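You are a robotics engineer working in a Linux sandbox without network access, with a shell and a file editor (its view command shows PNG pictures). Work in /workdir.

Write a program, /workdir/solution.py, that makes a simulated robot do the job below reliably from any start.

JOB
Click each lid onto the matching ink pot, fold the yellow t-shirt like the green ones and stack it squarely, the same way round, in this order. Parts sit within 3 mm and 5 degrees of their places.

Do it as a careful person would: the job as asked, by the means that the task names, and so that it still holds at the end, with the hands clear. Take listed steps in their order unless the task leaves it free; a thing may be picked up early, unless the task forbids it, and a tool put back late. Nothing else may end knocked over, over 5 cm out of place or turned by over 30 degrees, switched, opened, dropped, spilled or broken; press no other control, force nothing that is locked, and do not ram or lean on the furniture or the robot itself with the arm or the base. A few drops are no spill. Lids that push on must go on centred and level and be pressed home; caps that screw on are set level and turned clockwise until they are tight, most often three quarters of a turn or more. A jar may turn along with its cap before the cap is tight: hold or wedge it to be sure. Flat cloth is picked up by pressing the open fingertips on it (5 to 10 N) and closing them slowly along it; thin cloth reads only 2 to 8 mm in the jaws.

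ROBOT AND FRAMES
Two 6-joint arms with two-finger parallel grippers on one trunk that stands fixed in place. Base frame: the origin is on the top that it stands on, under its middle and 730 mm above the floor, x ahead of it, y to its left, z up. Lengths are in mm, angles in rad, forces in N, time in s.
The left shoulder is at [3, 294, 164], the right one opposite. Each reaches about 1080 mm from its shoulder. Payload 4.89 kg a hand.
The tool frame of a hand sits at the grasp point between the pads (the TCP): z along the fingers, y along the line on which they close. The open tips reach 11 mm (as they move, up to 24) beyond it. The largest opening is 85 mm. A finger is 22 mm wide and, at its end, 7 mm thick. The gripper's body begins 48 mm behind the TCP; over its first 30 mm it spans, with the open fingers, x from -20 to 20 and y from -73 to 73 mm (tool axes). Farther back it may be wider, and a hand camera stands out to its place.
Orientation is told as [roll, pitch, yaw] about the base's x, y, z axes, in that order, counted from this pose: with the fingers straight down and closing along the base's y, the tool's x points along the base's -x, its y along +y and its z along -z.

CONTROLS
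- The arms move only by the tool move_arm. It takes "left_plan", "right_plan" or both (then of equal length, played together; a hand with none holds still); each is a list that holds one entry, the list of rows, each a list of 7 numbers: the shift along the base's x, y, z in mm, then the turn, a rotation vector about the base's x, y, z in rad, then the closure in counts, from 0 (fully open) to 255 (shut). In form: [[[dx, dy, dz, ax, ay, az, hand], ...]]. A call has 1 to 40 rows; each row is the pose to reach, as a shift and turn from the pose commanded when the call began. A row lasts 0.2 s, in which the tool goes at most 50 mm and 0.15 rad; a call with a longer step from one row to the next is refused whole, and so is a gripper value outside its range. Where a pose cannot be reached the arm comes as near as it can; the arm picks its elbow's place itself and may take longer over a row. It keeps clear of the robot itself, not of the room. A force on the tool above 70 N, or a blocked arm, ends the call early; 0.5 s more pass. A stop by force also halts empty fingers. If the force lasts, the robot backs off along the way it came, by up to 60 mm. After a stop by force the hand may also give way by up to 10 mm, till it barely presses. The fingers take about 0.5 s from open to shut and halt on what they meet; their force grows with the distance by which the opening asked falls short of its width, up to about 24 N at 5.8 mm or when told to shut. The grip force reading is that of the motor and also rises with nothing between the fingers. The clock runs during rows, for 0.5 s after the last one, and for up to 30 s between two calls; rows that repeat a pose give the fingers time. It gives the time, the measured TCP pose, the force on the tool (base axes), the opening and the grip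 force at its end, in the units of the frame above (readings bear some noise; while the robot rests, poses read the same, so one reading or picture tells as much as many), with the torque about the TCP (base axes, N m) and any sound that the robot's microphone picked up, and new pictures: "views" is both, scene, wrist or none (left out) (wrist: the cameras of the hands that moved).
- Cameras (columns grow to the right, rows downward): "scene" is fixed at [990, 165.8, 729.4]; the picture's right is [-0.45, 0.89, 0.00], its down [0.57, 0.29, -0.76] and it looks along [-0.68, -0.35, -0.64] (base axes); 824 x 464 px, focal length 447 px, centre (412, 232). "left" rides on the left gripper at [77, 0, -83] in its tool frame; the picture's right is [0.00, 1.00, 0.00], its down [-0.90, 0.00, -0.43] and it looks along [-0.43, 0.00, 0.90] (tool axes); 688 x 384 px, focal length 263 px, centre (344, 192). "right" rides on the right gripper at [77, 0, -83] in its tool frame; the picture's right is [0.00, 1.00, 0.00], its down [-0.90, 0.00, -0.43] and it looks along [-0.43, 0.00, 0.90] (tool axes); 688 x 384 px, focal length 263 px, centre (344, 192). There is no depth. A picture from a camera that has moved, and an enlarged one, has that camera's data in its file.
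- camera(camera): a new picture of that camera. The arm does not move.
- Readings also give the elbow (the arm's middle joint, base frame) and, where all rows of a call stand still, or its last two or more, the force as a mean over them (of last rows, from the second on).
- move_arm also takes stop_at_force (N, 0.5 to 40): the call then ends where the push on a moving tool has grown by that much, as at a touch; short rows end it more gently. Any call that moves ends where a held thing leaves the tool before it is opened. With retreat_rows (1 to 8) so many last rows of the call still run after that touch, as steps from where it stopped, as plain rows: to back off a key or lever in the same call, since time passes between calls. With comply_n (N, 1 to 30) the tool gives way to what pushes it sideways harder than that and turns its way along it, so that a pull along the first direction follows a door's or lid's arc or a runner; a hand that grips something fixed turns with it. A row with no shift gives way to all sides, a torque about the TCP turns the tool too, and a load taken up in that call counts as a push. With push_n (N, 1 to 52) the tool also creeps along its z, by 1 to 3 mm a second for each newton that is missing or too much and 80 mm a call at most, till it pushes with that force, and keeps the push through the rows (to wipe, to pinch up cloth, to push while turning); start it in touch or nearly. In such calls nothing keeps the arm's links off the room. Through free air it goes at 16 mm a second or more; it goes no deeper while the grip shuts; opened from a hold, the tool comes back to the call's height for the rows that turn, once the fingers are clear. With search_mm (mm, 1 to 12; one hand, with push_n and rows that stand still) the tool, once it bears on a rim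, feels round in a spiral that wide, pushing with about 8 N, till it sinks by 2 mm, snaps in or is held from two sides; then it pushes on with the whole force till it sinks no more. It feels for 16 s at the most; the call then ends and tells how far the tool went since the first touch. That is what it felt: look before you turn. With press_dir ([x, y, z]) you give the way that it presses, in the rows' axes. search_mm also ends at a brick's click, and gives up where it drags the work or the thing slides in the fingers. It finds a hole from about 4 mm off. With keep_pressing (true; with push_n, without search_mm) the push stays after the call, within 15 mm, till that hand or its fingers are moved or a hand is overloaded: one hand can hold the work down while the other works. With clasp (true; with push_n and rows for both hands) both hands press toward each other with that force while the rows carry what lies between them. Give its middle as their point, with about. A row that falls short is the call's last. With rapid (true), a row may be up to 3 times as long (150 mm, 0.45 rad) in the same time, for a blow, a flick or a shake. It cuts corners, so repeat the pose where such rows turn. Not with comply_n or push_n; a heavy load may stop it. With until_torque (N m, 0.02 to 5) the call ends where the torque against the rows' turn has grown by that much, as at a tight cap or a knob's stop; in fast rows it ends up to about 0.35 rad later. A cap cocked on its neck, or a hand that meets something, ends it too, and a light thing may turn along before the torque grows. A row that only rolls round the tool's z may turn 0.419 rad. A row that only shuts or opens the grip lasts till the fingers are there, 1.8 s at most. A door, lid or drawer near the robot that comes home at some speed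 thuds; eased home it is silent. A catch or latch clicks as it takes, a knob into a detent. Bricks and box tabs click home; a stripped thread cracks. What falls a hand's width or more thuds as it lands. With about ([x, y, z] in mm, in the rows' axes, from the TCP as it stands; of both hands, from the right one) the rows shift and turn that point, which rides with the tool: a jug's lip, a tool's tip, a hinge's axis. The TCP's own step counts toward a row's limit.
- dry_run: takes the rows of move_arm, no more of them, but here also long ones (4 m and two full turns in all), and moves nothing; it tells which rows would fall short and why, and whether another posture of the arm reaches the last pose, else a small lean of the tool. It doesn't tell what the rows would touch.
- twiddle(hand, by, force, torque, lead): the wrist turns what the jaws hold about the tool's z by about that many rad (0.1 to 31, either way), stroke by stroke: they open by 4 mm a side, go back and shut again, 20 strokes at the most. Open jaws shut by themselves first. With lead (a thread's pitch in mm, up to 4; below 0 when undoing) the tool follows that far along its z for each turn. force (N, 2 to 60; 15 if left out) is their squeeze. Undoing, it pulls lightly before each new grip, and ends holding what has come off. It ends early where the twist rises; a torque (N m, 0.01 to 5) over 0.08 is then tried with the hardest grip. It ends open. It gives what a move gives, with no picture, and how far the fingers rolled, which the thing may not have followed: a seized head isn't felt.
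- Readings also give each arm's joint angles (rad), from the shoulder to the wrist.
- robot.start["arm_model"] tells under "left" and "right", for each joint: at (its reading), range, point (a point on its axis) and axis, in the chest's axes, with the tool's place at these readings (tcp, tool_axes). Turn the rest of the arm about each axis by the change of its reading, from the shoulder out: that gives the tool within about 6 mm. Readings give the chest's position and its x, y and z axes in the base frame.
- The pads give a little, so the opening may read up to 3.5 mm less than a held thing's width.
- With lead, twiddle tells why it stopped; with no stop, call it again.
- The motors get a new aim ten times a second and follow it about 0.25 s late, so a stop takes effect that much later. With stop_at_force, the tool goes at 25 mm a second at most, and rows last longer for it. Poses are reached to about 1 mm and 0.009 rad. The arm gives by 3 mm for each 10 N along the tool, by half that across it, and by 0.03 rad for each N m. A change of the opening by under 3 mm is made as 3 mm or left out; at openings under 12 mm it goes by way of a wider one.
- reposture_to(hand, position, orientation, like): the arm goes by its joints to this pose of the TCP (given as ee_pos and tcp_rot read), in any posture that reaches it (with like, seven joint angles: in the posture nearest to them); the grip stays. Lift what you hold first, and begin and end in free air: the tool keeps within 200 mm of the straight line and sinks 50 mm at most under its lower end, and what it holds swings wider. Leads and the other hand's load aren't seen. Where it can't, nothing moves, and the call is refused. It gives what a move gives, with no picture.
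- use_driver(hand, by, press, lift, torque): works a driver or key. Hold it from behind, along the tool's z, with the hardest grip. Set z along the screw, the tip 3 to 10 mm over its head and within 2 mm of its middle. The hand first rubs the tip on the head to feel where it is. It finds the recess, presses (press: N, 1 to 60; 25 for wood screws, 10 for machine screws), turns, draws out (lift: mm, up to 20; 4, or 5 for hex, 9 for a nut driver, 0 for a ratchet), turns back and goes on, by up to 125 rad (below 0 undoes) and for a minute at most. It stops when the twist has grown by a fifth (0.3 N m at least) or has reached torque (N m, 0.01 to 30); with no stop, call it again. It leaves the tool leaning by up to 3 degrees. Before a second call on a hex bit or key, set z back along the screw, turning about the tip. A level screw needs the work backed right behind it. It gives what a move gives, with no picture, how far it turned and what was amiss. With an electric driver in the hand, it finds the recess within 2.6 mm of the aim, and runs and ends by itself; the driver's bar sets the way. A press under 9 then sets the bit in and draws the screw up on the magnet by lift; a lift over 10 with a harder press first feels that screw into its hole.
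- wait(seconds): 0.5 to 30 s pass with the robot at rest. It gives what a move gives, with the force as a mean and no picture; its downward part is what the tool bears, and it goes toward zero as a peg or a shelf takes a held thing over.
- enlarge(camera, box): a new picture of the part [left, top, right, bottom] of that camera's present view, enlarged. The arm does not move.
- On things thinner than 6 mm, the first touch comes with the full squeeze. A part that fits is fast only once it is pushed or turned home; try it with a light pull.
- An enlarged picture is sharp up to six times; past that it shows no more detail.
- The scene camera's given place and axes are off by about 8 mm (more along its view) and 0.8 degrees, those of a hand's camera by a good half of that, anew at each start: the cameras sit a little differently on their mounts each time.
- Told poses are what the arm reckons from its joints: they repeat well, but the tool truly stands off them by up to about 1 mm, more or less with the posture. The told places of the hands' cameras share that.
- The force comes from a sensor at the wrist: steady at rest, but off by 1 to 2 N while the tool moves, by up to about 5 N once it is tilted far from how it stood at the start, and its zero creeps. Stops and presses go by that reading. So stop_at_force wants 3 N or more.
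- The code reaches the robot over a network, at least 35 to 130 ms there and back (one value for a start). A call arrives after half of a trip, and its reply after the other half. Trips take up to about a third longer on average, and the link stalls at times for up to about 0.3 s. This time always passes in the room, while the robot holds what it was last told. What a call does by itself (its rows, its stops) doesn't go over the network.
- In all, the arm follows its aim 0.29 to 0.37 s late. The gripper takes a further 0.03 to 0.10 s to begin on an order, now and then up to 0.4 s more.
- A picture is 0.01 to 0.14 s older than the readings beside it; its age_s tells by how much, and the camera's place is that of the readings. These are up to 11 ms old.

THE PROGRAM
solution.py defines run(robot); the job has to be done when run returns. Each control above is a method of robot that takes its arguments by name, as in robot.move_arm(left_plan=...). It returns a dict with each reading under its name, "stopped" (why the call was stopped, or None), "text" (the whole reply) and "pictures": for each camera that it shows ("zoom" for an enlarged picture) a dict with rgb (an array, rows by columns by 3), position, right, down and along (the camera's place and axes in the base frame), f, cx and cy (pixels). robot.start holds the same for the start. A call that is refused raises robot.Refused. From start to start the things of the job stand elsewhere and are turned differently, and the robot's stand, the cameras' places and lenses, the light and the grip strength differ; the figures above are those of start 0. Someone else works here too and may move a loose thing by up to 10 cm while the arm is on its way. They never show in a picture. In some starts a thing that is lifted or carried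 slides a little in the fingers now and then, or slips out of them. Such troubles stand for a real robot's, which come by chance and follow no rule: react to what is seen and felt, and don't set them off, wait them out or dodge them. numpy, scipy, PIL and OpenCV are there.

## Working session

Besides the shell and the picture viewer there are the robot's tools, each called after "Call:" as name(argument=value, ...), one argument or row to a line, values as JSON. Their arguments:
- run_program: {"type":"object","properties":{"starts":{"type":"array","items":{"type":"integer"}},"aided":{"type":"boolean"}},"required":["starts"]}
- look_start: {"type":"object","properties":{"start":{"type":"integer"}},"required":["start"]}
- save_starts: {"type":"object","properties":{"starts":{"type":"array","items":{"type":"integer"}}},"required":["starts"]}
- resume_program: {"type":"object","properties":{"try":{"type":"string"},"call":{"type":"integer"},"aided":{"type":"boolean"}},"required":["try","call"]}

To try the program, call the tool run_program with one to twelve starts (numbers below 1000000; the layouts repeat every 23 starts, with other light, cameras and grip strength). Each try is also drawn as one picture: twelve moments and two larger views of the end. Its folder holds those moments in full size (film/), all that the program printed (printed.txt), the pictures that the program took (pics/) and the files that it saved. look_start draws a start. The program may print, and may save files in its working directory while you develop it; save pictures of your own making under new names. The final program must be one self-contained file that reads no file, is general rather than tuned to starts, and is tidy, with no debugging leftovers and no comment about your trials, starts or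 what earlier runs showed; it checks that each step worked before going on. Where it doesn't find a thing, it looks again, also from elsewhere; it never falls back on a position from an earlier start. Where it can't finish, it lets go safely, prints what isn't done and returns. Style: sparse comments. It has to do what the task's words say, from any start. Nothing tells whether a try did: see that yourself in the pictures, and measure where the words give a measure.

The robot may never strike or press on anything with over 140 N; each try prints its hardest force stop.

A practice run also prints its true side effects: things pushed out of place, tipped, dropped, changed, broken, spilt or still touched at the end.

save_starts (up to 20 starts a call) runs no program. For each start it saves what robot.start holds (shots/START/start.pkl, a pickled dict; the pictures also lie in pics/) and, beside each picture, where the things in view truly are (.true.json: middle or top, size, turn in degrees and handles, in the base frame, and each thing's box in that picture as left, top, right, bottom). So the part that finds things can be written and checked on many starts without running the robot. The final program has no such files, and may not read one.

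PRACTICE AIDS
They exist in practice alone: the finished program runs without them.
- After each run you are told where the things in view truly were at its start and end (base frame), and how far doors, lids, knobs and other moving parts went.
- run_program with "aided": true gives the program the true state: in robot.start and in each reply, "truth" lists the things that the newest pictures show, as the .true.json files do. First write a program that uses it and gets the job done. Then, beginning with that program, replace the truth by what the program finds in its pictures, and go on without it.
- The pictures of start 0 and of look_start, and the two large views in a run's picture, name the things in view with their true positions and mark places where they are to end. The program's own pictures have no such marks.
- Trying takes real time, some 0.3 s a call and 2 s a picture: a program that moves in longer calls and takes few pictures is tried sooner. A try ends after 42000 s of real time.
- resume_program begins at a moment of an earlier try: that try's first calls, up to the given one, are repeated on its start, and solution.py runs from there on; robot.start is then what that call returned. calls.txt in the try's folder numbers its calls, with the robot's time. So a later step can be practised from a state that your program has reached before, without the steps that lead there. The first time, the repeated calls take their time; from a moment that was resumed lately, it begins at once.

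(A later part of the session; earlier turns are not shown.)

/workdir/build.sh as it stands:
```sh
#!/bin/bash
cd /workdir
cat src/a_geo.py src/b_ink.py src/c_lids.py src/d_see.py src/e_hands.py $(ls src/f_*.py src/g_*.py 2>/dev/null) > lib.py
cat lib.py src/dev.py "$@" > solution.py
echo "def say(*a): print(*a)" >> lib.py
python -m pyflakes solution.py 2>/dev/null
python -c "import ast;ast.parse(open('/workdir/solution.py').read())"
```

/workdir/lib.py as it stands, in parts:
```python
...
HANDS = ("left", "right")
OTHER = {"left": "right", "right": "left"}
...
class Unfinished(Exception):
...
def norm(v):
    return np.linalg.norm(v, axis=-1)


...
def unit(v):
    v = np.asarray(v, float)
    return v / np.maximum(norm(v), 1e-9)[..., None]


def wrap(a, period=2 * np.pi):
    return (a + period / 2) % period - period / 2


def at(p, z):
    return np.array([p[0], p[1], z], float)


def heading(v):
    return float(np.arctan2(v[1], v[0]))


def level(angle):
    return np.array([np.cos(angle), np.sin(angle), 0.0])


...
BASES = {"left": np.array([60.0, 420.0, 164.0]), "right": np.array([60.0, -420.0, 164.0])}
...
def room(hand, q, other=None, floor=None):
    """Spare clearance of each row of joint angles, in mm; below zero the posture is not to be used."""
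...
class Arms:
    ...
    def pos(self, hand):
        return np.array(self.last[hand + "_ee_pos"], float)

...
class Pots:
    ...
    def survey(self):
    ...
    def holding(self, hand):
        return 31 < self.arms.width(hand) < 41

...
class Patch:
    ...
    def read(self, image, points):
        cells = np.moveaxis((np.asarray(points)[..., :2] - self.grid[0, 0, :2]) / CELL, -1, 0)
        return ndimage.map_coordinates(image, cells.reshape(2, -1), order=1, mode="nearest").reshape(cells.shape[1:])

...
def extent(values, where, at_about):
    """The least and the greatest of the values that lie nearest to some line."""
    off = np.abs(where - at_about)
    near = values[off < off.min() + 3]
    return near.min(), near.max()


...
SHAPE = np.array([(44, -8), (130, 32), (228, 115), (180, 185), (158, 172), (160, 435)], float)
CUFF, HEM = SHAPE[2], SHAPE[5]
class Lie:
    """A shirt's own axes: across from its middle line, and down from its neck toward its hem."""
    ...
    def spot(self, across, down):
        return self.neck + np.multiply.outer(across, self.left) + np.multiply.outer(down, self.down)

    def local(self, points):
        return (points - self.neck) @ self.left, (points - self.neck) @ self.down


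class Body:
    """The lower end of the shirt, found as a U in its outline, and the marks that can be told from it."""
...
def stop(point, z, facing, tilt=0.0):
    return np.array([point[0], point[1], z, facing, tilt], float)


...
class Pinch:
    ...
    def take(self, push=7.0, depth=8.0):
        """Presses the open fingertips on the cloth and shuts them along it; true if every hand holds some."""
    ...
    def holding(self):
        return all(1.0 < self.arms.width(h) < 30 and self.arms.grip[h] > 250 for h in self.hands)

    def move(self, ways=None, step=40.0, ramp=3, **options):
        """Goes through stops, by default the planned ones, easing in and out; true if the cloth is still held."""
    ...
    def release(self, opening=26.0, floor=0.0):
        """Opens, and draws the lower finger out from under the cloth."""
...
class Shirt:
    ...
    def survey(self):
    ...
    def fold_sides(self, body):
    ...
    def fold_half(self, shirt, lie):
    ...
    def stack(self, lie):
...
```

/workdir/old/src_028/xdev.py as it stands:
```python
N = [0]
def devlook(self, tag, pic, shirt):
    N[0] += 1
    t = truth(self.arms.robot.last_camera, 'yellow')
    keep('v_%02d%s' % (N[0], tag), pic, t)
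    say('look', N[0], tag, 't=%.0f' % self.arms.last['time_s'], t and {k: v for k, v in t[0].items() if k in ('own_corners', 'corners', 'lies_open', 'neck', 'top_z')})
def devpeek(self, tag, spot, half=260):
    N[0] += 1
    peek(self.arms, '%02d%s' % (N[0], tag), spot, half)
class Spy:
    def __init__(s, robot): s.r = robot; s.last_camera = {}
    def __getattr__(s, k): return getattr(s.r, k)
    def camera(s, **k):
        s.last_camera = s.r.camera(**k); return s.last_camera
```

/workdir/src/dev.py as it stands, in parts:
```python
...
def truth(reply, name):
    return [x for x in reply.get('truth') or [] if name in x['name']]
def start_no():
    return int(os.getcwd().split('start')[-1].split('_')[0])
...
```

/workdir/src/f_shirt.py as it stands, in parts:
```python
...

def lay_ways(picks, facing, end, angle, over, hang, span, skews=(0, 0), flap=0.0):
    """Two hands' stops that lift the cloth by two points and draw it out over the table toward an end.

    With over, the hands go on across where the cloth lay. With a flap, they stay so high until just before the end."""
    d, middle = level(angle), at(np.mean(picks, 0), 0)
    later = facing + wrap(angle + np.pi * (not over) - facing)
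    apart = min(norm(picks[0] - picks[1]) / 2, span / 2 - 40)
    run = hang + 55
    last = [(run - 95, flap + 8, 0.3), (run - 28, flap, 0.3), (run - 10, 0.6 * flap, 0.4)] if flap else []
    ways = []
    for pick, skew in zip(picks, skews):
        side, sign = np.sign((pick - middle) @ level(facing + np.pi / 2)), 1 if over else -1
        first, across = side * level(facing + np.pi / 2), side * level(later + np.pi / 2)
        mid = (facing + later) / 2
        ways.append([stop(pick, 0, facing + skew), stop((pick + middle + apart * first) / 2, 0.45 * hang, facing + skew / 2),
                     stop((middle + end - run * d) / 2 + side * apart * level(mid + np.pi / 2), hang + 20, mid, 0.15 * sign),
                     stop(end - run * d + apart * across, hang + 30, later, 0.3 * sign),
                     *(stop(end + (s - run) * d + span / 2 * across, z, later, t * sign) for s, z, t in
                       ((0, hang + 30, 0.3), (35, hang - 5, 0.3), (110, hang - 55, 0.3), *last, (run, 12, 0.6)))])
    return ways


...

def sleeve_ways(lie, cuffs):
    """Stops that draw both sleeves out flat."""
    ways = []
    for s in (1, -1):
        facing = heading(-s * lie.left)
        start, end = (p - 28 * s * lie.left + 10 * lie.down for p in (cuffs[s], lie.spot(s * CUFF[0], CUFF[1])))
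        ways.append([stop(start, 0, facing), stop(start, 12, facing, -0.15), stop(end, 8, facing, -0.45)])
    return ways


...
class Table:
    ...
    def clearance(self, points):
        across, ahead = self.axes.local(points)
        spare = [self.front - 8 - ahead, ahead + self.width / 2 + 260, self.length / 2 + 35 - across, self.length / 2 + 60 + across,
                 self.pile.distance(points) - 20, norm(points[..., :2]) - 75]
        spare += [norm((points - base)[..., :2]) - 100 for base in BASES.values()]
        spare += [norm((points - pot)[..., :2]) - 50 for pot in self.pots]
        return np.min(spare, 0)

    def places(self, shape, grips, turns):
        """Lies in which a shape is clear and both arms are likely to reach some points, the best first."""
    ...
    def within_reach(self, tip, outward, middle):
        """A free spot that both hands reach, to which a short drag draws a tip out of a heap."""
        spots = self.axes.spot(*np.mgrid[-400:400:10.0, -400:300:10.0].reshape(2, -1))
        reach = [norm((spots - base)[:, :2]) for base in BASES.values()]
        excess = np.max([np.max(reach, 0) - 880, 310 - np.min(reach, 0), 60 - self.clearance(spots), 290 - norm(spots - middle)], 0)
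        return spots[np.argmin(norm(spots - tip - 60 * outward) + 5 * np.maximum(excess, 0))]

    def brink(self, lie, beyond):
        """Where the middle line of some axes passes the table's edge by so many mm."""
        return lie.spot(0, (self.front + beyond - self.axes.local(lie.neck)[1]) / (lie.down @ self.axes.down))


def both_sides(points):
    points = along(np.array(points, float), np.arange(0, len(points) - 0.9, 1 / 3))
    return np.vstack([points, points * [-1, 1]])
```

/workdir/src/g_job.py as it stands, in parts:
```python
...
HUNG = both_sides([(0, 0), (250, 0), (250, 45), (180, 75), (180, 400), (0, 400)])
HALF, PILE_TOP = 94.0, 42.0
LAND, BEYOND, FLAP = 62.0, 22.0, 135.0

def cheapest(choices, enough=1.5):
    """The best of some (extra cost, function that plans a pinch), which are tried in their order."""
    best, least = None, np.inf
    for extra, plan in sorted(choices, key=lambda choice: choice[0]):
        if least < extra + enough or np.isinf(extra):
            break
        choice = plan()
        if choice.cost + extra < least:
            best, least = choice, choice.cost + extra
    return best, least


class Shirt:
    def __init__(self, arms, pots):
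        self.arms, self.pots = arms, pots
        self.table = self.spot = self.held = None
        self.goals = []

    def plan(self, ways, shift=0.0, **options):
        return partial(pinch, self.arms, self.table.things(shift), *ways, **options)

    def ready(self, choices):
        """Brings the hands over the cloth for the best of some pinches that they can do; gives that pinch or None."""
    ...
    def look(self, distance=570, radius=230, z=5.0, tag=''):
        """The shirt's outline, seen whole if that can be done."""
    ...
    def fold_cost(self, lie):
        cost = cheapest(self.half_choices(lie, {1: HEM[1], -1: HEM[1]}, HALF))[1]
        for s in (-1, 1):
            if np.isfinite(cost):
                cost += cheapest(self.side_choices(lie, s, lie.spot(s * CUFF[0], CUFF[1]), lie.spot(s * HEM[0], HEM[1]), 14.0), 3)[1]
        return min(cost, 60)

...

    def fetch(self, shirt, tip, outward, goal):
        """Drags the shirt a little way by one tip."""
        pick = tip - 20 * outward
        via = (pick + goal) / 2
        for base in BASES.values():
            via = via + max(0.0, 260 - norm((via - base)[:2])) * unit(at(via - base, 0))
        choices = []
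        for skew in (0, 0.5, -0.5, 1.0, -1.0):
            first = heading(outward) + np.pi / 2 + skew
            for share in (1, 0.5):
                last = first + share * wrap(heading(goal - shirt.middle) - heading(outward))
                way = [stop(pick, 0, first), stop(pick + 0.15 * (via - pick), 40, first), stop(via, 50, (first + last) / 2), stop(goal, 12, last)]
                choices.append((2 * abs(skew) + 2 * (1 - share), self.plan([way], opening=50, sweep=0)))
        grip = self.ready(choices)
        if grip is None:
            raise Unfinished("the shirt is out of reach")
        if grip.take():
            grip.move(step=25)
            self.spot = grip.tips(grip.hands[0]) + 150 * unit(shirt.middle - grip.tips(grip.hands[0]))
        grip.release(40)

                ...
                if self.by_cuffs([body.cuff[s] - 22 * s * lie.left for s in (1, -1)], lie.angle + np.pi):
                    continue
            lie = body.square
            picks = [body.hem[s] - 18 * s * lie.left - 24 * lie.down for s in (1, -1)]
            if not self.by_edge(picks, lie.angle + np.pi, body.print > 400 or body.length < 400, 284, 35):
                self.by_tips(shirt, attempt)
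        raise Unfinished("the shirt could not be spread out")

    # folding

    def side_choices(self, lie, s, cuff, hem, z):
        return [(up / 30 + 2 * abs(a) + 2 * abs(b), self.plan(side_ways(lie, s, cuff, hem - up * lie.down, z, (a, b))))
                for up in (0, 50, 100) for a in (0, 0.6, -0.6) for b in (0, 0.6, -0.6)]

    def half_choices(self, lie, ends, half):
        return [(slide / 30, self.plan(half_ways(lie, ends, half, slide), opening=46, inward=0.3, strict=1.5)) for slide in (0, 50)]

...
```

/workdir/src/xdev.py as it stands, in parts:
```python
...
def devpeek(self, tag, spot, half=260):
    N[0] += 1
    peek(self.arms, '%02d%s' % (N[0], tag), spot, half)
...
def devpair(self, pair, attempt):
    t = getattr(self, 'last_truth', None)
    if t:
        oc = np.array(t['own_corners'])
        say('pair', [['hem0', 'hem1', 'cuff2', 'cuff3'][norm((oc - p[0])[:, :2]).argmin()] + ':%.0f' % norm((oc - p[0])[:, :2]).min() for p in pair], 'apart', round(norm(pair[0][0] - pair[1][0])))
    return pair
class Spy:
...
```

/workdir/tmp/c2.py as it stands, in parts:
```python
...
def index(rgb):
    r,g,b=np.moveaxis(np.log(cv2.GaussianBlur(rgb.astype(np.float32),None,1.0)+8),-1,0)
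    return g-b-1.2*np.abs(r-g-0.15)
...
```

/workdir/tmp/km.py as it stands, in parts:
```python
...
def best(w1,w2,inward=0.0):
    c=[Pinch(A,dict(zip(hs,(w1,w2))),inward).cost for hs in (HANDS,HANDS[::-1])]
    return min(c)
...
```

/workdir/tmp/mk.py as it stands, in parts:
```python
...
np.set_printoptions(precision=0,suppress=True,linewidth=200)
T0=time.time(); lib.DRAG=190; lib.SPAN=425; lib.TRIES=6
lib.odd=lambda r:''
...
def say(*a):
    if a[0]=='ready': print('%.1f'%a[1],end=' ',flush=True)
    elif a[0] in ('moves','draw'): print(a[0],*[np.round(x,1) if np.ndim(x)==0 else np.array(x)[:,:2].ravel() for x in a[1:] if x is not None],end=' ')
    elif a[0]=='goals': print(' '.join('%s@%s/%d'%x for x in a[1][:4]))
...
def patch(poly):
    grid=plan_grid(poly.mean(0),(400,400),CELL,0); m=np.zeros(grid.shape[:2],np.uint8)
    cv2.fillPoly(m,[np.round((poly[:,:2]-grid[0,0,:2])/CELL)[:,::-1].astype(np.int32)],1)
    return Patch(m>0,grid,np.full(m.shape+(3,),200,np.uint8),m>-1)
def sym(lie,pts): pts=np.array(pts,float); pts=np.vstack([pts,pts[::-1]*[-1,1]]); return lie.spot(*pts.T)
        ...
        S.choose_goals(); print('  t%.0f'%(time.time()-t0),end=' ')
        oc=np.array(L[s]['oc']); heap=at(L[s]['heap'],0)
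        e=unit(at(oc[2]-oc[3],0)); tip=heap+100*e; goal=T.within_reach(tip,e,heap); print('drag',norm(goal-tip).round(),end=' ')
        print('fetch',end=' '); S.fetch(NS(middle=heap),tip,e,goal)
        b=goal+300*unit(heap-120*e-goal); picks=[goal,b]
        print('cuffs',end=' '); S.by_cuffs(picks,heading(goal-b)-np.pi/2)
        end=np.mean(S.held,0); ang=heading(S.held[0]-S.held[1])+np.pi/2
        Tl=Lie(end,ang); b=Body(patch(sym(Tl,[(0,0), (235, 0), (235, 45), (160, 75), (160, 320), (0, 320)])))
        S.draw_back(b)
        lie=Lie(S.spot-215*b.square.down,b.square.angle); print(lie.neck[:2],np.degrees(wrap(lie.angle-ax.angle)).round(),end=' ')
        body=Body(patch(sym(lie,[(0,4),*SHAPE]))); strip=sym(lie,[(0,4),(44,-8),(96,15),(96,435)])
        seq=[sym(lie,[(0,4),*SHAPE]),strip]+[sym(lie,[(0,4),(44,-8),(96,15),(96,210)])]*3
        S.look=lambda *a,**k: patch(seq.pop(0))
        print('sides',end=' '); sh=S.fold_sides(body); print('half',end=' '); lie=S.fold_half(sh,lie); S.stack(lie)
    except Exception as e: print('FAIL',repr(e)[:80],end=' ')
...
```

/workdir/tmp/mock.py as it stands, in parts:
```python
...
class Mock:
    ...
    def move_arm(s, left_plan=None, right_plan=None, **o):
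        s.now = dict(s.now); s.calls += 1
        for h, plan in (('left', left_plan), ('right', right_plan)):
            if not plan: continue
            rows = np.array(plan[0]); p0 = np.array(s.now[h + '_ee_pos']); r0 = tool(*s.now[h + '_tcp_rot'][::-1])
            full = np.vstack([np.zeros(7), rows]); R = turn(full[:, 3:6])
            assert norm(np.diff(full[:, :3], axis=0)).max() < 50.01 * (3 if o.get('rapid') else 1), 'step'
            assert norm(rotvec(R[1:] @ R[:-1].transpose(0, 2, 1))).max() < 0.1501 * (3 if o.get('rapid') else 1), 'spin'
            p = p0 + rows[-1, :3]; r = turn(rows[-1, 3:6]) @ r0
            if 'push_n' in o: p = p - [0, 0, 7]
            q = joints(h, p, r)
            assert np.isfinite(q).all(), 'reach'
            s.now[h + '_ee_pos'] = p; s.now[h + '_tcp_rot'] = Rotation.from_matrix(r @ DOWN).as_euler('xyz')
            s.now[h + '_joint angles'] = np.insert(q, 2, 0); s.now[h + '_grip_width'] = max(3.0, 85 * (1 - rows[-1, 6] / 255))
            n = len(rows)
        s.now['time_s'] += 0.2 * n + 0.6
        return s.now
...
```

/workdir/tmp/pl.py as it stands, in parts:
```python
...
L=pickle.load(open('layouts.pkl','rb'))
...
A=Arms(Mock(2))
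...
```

View /workdir/tmp/b.png

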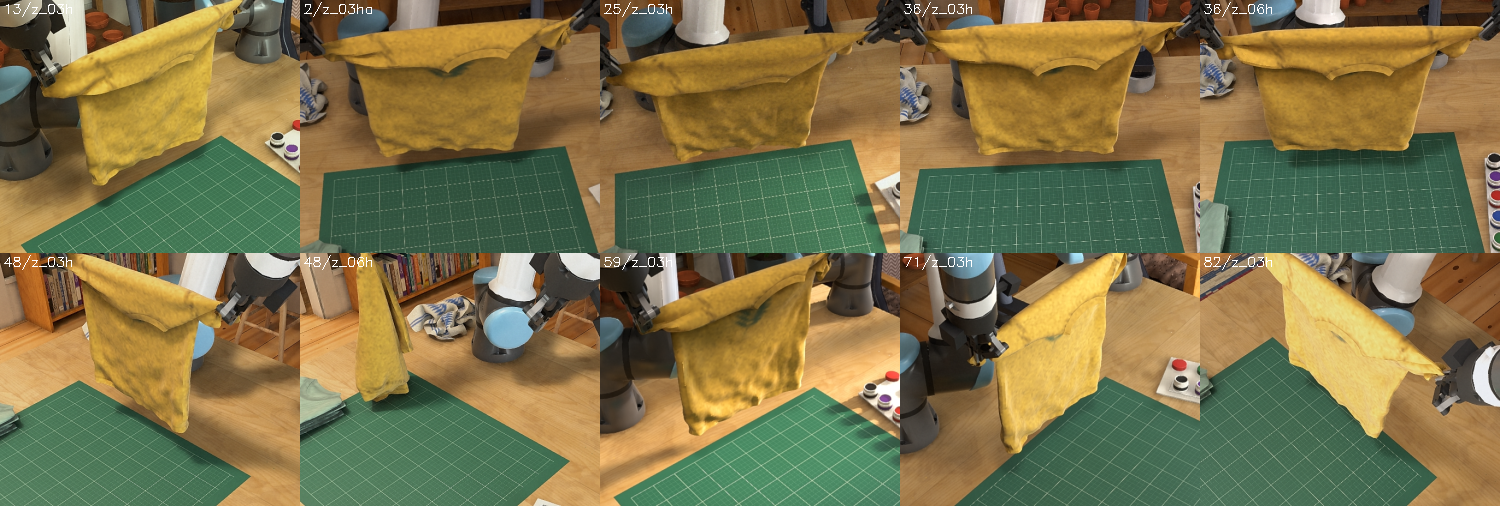

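```bash
cd /workdir; python - <<'E'
import re
p='src/f_shirt.py'; s=open(p).read()
a=s.index('def lay_ways'); b=s.index('def sleeve_ways')
s=s[:a]+'''def lay_ways(picks, facing, end, angle, over, hang, span, skews=(0, 0), back=None):
    """Two hands' stops that lift the cloth by two points and draw it out over the table toward an end.

    With over, the hands go on across where the cloth lay. With back, they turn round above the end and come down so far
    before it, which leaves there what hangs in front."""
    d, middle = level(angle), at(np.mean(picks, 0), 0)
    later = facing + wrap(angle + np.pi * (not over) - facing)
    apart = min(norm(picks[0] - picks[1]) / 2, span / 2 - 40)
    run = hang + 55 if back is None else hang - 75
    last = [(run, 12, 0.6)] if back is None else [(run, 145, 0.3), (run - back, 12, 0.6)]
    ways = []
    for pick, skew in zip(picks, skews):
        side, sign = np.sign((pick - middle) @ level(facing + np.pi / 2)), 1 if over else -1
        first, across = side * level(facing + np.pi / 2), side * level(later + np.pi / 2)
        mid = (facing + later) / 2
        ways.append([stop(pick, 0, facing + skew), stop((pick + middle + apart * first) / 2, 0.45 * hang, facing + skew / 2),
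                     stop((middle + end - run * d) / 2 + side * apart * level(mid + np.pi / 2), hang + 20, mid, 0.15 * sign),
                     stop(end - run * d + apart * across, hang + 30, later, 0.3 * sign),
                     *(stop(end + (s - run) * d + span / 2 * across, z, later, t * sign) for s, z, t in
                       ((0, hang + 30, 0.3), (35, hang - 5, 0.3), (110, hang - 55, 0.3), *last))])
    return ways


def drag_ways(picks, ends, inward):
    """Stops that draw the cloth over the table by an edge."""
    return [[stop(pick + u * (end - pick), z, heading(inward), t) for u, z, t in ((0, 0, 0), (0.1, 16, -0.2), (0.8, 16, -0.4), (1, 8, -0.6))]
            for pick, end in zip(picks, ends)]


'''+s[b:]
open(p,'w').write(s)

p='src/g_job.py'; s=open(p).read()
s=s.replace('LAND, BEYOND, FLAP = 62.0, 22.0, 135.0','LAND, BACK, SPAN, TRIES = 62.0, 60.0, 425.0, 8')
s=s.replace('self.table = self.spot = self.held = None','self.table = self.spot = self.held = self.fetched = None')
a=s.index('    def fetch('); b=s.index('    # folding')
s=s[:a]+'''    def fetch(self, shirt, tip, outward):
        """Draws one tip of a heap out toward the middle of the table."""
        radial = heading(tip - shirt.middle)
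        goal = self.table.within_reach(tip, outward, shirt.middle)
        goal = goal + 20 * unit(self.table.axes.spot(100, 40) - goal)
        choices = []
        for skew in (0, 0.3, -0.3, 0.7, -0.7):
            first = radial - 1.13 + skew
            pick = tip - 12 * level(radial + 0.1) - 4 * level(first)
            near = pick + 0.15 * (goal - pick)
            via = (near + goal) / 2
            for base in BASES.values():
                via = via + max(0.0, 260 - norm((via - base)[:2])) * unit(at(via - base, 0))
            for share in (0.6, 0.2):
                last = first + share * wrap(heading(goal - shirt.middle) - radial)
                way = [stop(pick, 0, first), stop(near, 64, first), stop(via, 80, (first + last) / 2), stop(goal, 12, last)]
                choices.append((8 * abs(skew) + 5 * (0.6 - share), self.plan([way], opening=30, sweep=0)))
        grip = self.ready(choices)
        if grip is None:
            raise Unfinished("the shirt is out of reach")
        if grip.take():
            grip.move(step=25)
            self.fetched = goal + 20 * unit(goal - shirt.middle)
            self.spot = (goal + shirt.middle) / 2
        grip.release(34)

    def hang_and_lay(self, grip, span, leeway=35.0):
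        """Lifts, stretches the edge between the hands, and lays the cloth; true if that edge was as wide as thought."""
        fits = False
        if grip.take() and grip.move({h: way[1:4] for h, way in grip.ways.items()}):
            ways = grip.ways
            out = {h: np.r_[unit(ways[h][4, :2] - ways[OTHER[h]][4, :2]), 0, 0, 0] for h in HANDS}
            grip.move({h: [ways[h][4] + leeway * out[h]] for h in HANDS}, step=5, ramp=1, stop_at_force=3.5)
            width = norm(grip.tips("left") - grip.tips("right"))
            say('span', width, span)  # dev
            devpeek(self, 'hang', (grip.tips("left") + grip.tips("right")) / 2 - 200 * Z)  # dev
            later = {h: ways[h][4:] + (width - 6 - span) / 2 * out[h] for h in HANDS}
            if grip.holding() and grip.move({h: way[:3] for h, way in later.items()}, step=18):
                fits = grip.move({h: way[3:] for h, way in later.items()}, step=20) and abs(width - span - 10) < leeway
            self.held = [at(grip.tips(h), 0) for h in HANDS]
            self.spot = at(np.mean([way[[1, -1], :2] for way in later.values()], (0, 1)), 0)
        grip.release()
        return fits

    def by_cuffs(self, picks, facing):
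        """Lays the shirt on its front, its neck where it is to be, and draws out the rest by the hem."""
        choices = []
        for cost, goal in self.goals:
            end = goal.spot(-15, max(-35.0, goal.local(self.table.brink(goal, -35 - max(0, 20 - BACK)))[1]))
            choices += [(cost + 3 * abs(a) + 3 * abs(b), self.plan(lay_ways(picks, facing, end, goal.angle + np.pi, True, 325, 450, (a, b), BACK),
                                                                 opening=34, sweep=0, inward=0.3), goal)
                        for a in (0, 0.6, -0.6) for b in (0, 0.7, -0.7)]
        grip = self.ready(choices)
        if grip and self.hang_and_lay(grip, 450):
            goal = grip.purpose
            shirt = self.look(500, 200, tag='T')
            edge = shirt.outline * [1, 1, 0]
            across, down = goal.local(edge)
            across = across - goal.local(shirt.middle)[0]
            hem = {s: edge[np.argmax(s * across + 1.5 * down - 999 * (s * across > HEM[0] + 30))] for s in (1, -1)}
            if abs((hem[1] - hem[-1]) @ goal.left - 2 * HEM[0]) < 60:
                self.draw_back(goal, hem, min(260.0, down.min() + HEM[1] + 35 + max(0, 20 - BACK) - goal.local((hem[1] + hem[-1]) / 2)[1]), 100)
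        return bool(grip)

    def by_edge(self, picks, facing, over, span, leeway, **options):
        """Lays the shirt out by any two points, if it can toward where it is to be folded."""
        aside = self.table.places(HUNG, both_sides([(span / 2, 20), (span / 2, 380)]), np.arange(-4, 5) * 0.65)
        ends = [(cost, goal.spot(0, HEM[1] - 24), goal.angle) for cost, goal in self.goals if span < 300]
        ends += [(cost + 25 + 4 * abs(wrap(lie.angle - self.table.axes.angle)), lie.neck, lie.angle + np.pi) for cost, lie in aside]
        grip = self.ready([(cost, self.plan(lay_ways(picks, facing, end, angle, over, 415, span), inward=0.3, **options))
                           for cost, end, angle in ends])
        if grip:
            self.hang_and_lay(grip, span, leeway)
        return bool(grip)

    def by_tips(self, shirt, attempt):
        """Takes a crumpled shirt by two of its tips, or first draws one of them out."""
        axes = self.table.axes
        tips = shirt.tips() or [(p, unit(p - shirt.middle), 0.1) for p in shirt.outline[::20]]
        fetched, held, self.fetched, self.held = self.fetched, self.held, None, None
        if fetched is not None or held:
            first = min(tips, key=lambda tip: norm(tip[0] - (held[attempt % 2] if held else fetched)))
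            others = [tip for tip in tips if norm(tip[0] - first[0]) > 220]
            if others and held:
                normal = np.cross(Z, unit(held[0] - held[1]))
                second = max(others, key=lambda tip: abs((tip[0] - first[0]) @ normal) + 300 * tip[2])
                pair = sorted((first, second), key=lambda tip: -tip[0] @ (axes.left + 0.3 * axes.down))
                devpair(self, pair, attempt)  # dev
                picks = [tip - 20 * outward for tip, outward, _ in pair]
                if self.by_edge(picks, heading(picks[0] - picks[1]) - np.pi / 2, True, 380, 75, opening=46, sweep=0):
                    return
            elif others:
                second = max(others, key=lambda tip: unit(tip[0] - first[0]) @ axes.down)
                devpair(self, (first, second), attempt)  # dev
                picks = [first[0] - 15 * first[1], second[0] - 24 * second[1]]
                if self.by_cuffs(picks, heading(picks[0] - picks[1]) - np.pi / 2):
                    return
        self.fetch(shirt, *max(tips, key=lambda tip: tip[0] @ (axes.left + 1.5 * axes.down))[:2])

    def drag(self, choices):
        grip = self.ready([(extra, self.plan(ways, inward=0.2, strict=1.0)) for extra, ways in choices])
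        if grip:
            if grip.take():
                grip.move(step=16)
                self.spot = self.spot + 0.6 * at(np.mean([way[-1] - way[0] for way in grip.ways.values()], 0), 0)
            grip.release()
        return bool(grip)

    def draw_back(self, lie, hem, wanted, least):
        """Draws the shirt toward the robot by its hem, which unrolls what is turned under; true if there was room."""
        picks = np.array([hem[s] - 24 * s * lie.left - 24 * lie.down for s in (1, -1)])
        down = lie.local(picks)[1]
        even = picks + np.outer(down.mean() - down, lie.down) + np.outer([3, -3], lie.left)
        say('draw', wanted, down)  # dev
        return self.drag([((wanted - d) / 5, drag_ways(picks, even + d * lie.down, -lie.down))
                          for d in np.arange(wanted, min(wanted, least) - 1, -20) if self.table.clearance(even + (d + 24) * lie.down).min() > -15])

    def draw_on(self, body, distance):
        """Draws the shirt away from the robot by its shoulders."""
        lie = body.lie
        across, down = lie.local(body.shirt.points * [1, 1, 0])
        picks = np.array([lie.spot(u, extent(down, across, u)[0] + 24) for u in (105, -105)])
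        say('forward', distance)  # dev
        return self.drag([(extra, drag_ways(picks, picks - share * distance * lie.down, lie.down)) for extra, share in ((0, 1), (6, 0.7))])

    def smooth_sleeves(self, body):
        grip = self.ready([(0, self.plan(sleeve_ways(body.lie, body.cuff)))])
        if grip:
            if grip.take() and grip.move({h: way[1:2] for h, way in grip.ways.items()}):
                grip.move({h: way[2:] for h, way in grip.ways.items()}, step=8, ramp=1, stop_at_force=3.5)
            grip.release()

    def spread(self):
        """Lays the shirt out flat on its front, with its neck away from the robot."""
        table, smoothed, drags = self.table, False, 0
        for attempt in range(TRIES):
            shirt = self.look(*((450, 170, 8.0) if self.fetched is not None else () if attempt else (420, 130, 12.0)), tag='spread')
            body = Body(shirt)
            lie = body.lie
            say('body', round(body.fit, 2), round(min(body.hidden, 999)), body.print, round(body.span), shirt.area, lie.neck[:2], round(np.degrees(wrap(lie.angle - table.axes.angle - np.pi))))  # dev
            if body.fit < 0.86:
                self.by_tips(shirt, attempt)
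                continue
            self.fetched = None
            if body.print < 400 and abs(wrap(lie.angle - table.axes.angle - np.pi)) < 0.6 and drags < 5:
                ahead = body.top - lie.local(table.brink(lie, -25))[1]
                goal = min(self.goals, key=lambda goal: goal[0] + 60 * abs(wrap(goal[1].angle - lie.angle)))
                drags += 1
                if body.hidden > 22:
                    wanted = 2 * body.hidden + 15
                    if self.draw_back(lie, body.hem, wanted, 0.6 * wanted if ahead > 50 else 30) or ahead > 30 and self.draw_on(body, min(ahead, wanted)):
                        continue
                else:
                    behind = -lie.local(goal[1].neck)[1]
                    if abs(behind) > 25 and self.fold_cost(lie) > goal[0] + 6:
                        if self.draw_on(body, min(behind, ahead + 10)) if behind > 0 else self.draw_back(lie, body.hem, -behind, 20):
                            continue
                    if body.span > SPAN or smoothed:
                        return body
                    self.smooth_sleeves(body)
                    smoothed = True
                    continue
            drags = 0
            if body.hidden < 30 and body.print < 400 and self.by_cuffs([body.cuff[s] - 22 * s * lie.left for s in (1, -1)], lie.angle + np.pi):
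                continue
            picks = [body.hem[s] - 18 * s * lie.left - 24 * lie.down for s in (1, -1)]
            if not self.by_edge(picks, lie.angle + np.pi, body.print > 400 or body.hidden > 30, 284, 35):
                self.by_tips(shirt, attempt)
        raise Unfinished("the shirt could not be spread out")

'''+s[b:]
s=s.replace('''    for extra, plan in sorted(choices, key=lambda choice: choice[0]):''','''    for extra, plan, *purpose in sorted(choices, key=lambda choice: choice[0]):''')
s=s.replace('''            best, least = choice, choice.cost + extra
''','''            best, least = choice, choice.cost + extra
            best.purpose = purpose and purpose[0]
''')
open(p,'w').write(s)

p='tmp/mk.py'; s=open(p).read()
a=s.index("        oc=np.array(L[s]['oc'])"); b=s.index("        body=Body(patch(sym(lie,[(0,4),*SHAPE])))")
s=s[:a]+'''        oc=np.array(L[s]['oc']); heap=at(L[s]['heap'],0)
        e=unit(at(oc[3]-oc[2],0)); tip=heap+100*e
        print('fetch',end=' '); S.fetch(NS(middle=heap),tip,e); goal=S.fetched
        b=goal+300*unit(heap-120*e-goal); picks=[goal,b]
        def lookT(*a,**k):
            end=np.mean(S.held,0); ang=heading(S.held[0]-S.held[1])+np.pi/2; B=lib.BACK
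            S.Tl=Lie(end-B*level(ang),ang); print('T',S.Tl.neck[:2],end=' ')
            return patch(sym(S.Tl,[(0,0), (235, B), (235, B+45), (160, B+75), (160, 250), (0, 250)]))
        S.look=lookT
        print('cuffs',end=' '); S.by_cuffs(picks,heading(goal-b)-np.pi/2)
        hem=(A.pos('left')+A.pos('right'))/2-25*S.Tl.down
        lie=Lie(hem-435*S.Tl.down,S.Tl.angle); print('lie',lie.neck[:2],np.degrees(wrap(lie.angle-ax.angle)).round(),end=' ')
'''+s[b:]
s=s.replace("lib.DRAG=190; lib.SPAN=425; lib.TRIES=6","").replace("a[0] in ('moves','draw'): print(a[0],*[np.round(x,1) if np.ndim(x)==0 else np.array(x)[:,:2].ravel() for x in a[1:] if x is not None],end=' ')","a[0]=='draw': print('draw',round(a[1]),end=' ')\n    elif a[0]=='moves': print(a[0],*[np.round(x,1) if np.ndim(x)==0 else np.array(x)[:,:2].ravel() for x in a[1:] if x is not None],end=' ')")
open(p,'w').write(s)
E
./build.sh src/xdev.py; cd tmp; (python mk.py "[2,0,15,1]" > m1.txt 2>&1 & python mk.py "[3,20,12,5]" > m2.txt 2>&1; wait); cat m1.txt m2.txt
```

```text
== 2 [ 512. -250.] 5.3@[ 724. -188.]/180 6.0@[ 719. -214.]/166 6.0@[ 723. -191.]/173 6.1@[ 722. -164.]/187
  t15 fetch 0.8 cuffs 5.5 FAIL AttributeError("'Shirt' object has no attribute 'Tl'") t15 sim36
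== 0 [ 354. -270.] 15.2@[ 561. -237.]/166 17.0@[ 554. -279.]/159 65.5@[ 566. -214.]/173 65.6@[ 587. -190.]/180
  t34 fetch 9.0 cuffs 15.5 FAIL AttributeError("'Shirt' object has no attribute 'Tl'") t35 sim38
== 15 [396. -68.] 5.1@[519. 108.]/187 5.3@[530.  99.]/180 7.0@[539.  89.]/173 8.4@[552.  69.]/166
  t19 fetch 0.2 cuffs 5.9 FAIL AttributeError("'Shirt' object has no attribute 'Tl'") t19 sim40
== 1 [ 464. -280.] 10.1@[ 676. -224.]/173 10.2@[ 671. -247.]/166 10.4@[ 687. -210.]/180 11.6@[ 637. -210.]/180
  t25 fetch 1.2 cuffs 10.3 FAIL AttributeError("'Shirt' object has no attribute 'Tl'") t26 sim37
== 3 [ 375. -238.] 30.9@[ 525. -279.]/159 63.8@[ 599. -171.]/180 64.2@[ 587. -184.]/173 64.7@[ 537. -184.]/173
  t28 fetch 2.4 cuffs 31.4 FAIL AttributeError("'Shirt' object has no attribute 'Tl'") t29 sim37
== 20 [ 412. -266.] 12.1@[ 635. -196.]/180 14.5@[ 559. -233.]/166 15.3@[ 622. -285.]/159 16.2@[ 609. -233.]/166
  t28 fetch 7.2 cuffs 12.4 FAIL AttributeError("'Shirt' object has no attribute 'Tl'") t28 sim38
== 12 [ 494. -251.] 6.0@[ 717. -180.]/180 6.9@[ 705. -193.]/173 7.0@[ 705. -166.]/187 7.2@[ 701. -216.]/166
  t17 fetch 0.3 cuffs 6.2 FAIL AttributeError("'Shirt' object has no attribute 'Tl'") t18 sim37
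== 5 [ 439. -128.] 5.0@[590.  51.]/180 5.3@[598.  26.]/173 6.5@[598.   7.]/166 7.5@[616.  -7.]/159
  t10 fetch 0.1 cuffs 5.5 FAIL AttributeError("'Shirt' object has no attribute 'Tl'") t11 sim41
```

```bash
cd /workdir/tmp; sed -i "s/            rows = np.array(plan\[0\]); p0/            rows = np.array(plan[0]); rows = rows[:max(1, len(rows) \/\/ 2)] if 'stop_at_force' in o else rows; s.now['stopped'] = 'force' if 'stop_at_force' in o else None; p0/" mock.py; (python mk.py "[2,0,15,1]" > m1.txt 2>&1 & python mk.py "[3,20,12,5]" > m2.txt 2>&1; wait); cat m1.txt m2.txt | grep -v ==
```

```text
  t16 fetch 0.8 cuffs 5.5 FAIL AttributeError("'Shirt' object has no attribute 'Tl'") t16 sim34
  t36 fetch 9.0 cuffs 15.5 FAIL AttributeError("'Shirt' object has no attribute 'Tl'") t37 sim36
  t19 fetch 0.2 cuffs 5.9 FAIL AttributeError("'Shirt' object has no attribute 'Tl'") t20 sim38
  t26 fetch 1.2 cuffs 10.3 FAIL AttributeError("'Shirt' object has no attribute 'Tl'") t26 sim35
  t30 fetch 2.4 cuffs 31.4 FAIL AttributeError("'Shirt' object has no attribute 'Tl'") t30 sim34
  t29 fetch 7.2 cuffs 12.4 FAIL AttributeError("'Shirt' object has no attribute 'Tl'") t30 sim35
  t19 fetch 0.3 cuffs 6.2 FAIL AttributeError("'Shirt' object has no attribute 'Tl'") t19 sim35
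  t10 fetch 0.1 cuffs 5.5 FAIL AttributeError("'Shirt' object has no attribute 'Tl'") t11 sim38
```

```bash
cd /workdir/tmp; sed -i "s/    elif a\[0\]=='draw'/    elif a[0]=='span': print('span',round(a[1]),end=' ')\n    elif a[0]=='draw'/" mk.py; python mk.py "[5]"; grep -n "stop_at" mock.py
```

```text
== 5 [ 439. -128.] 5.0@[590.  51.]/180 5.3@[598.  26.]/173 6.5@[598.   7.]/166 7.5@[616.  -7.]/159
  t10 fetch 0.1 cuffs 5.5 span 405 FAIL AttributeError("'Shirt' object has no attribute 'Tl'") t10 sim38
14:            rows = np.array(plan[0]); rows = rows[:max(1, len(rows) // 2)] if 'stop_at_force' in o else rows; s.now['stopped'] = 'force' if 'stop_at_force' in o else None; p0 = np.array(s.now[h + '_ee_pos']); r0 = tool(*s.now[h + '_tcp_rot'][::-1])
```

```bash
cd /workdir/tmp; sed -i "s/max(1, len(rows) \/\/ 2)/max(1, int(0.72 * len(rows)))/" mock.py; (python mk.py "[2,0,15,1]" > m1.txt 2>&1 & python mk.py "[3,20,12,5]" > m2.txt 2>&1; wait); cat m1.txt m2.txt | grep -v ==
```

```text
  t16 fetch 0.8 cuffs 5.5 span 453 T [ 726. -173.] draw 219 2.2 lie [ 697. -172.] 180.0 sides 0.8 1.2 half 2.0 moves 3.5 [  0.   0.  -9. 180.] 1.9 t20 sim144
  t34 fetch 9.0 cuffs 15.5 span 453 T [ 573. -224.] draw 220 2.9 lie [ 546. -212.] 166.0 sides 1.2 3.5 half 2.1 moves 2.8 [  0.  -0.   9. 180.] 1.2 t41 sim142
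  t18 fetch 0.2 cuffs 5.9 span 453 T [509. 119.] draw 221 3.1 lie [493.  98.] -173.0 sides 1.0 0.3 half 2.4 moves 1.6 [ 0.  0. -0.  0.] 1.6 t22 sim133
  t23 fetch 1.2 cuffs 10.3 span 453 T [ 681. -209.] draw 220 1.9 lie [ 645. -199.] 173.0 sides 1.1 3.1 half 2.3 moves 6.2 [-60.   7.  24. 199.] 1.8 t39 sim183
  t29 fetch 2.4 cuffs 31.4 span 453 T [ 563. -278.] draw 219 3.9 lie [ 537. -264.] 159.0 sides 1.5 4.7 half 4.8 moves 3.0 [  0.   0.  -4. 120.] 1.9 t41 sim150
  t28 fetch 7.2 cuffs 12.4 span 453 T [ 627. -181.] draw 220 8.5 lie [ 599. -169.] 180.0 sides 1.8 4.0 half inf FAIL Unfinished("the shirt's hem is out of reach") t36 sim75
  t17 fetch 0.3 cuffs 6.2 span 453 T [ 708. -165.] draw 219 2.2 lie [ 676. -159.] -180.0 sides 0.9 1.3 half 1.8 moves 3.1 [  0.   0. -10. 200.] 1.3 t22 sim143
  t9 fetch 0.1 cuffs 5.5 span 453 T [566.  49.] draw 220 3.8 lie [549.  25.] -180.0 sides 1.1 0.3 half 6.1 moves 2.3 [ 0.  0. -0.  0.] 2.3 t15 sim124
```

```bash
cd /workdir; cat > src/x9.py <<'E'

def quick(robot):
    A = Arms(Spy(robot))
    t = truth(robot.start, 'ink pot strip')[0]
    S = Shirt(A, [np.array(t['centre']) + 52 * k * level(np.radians(t['yaw'] - 90)) for k in range(-2, 3)])
    S.survey()
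    return A, S
def run(robot):
    global BACK, TRIES
    n = start_no(); TRIES = 6
    BACK = {2: 0., 4: 0., 25: 110., 9: 110., 36: -60., 12: -60.}.get(n, 60.)
    try:
        A, S = quick(robot)
        body = S.spread()
        S.stack(S.fold_half(S.fold_sides(body), body.lie))
    except Exception:
        import traceback
        say(traceback.format_exc()[-700:])
    say('end t=%.0f' % S.arms.last['time_s'])
E
./build.sh src/xdev.py src/x9.py; cp -r src old/src_032
```

```text
(no output)
```

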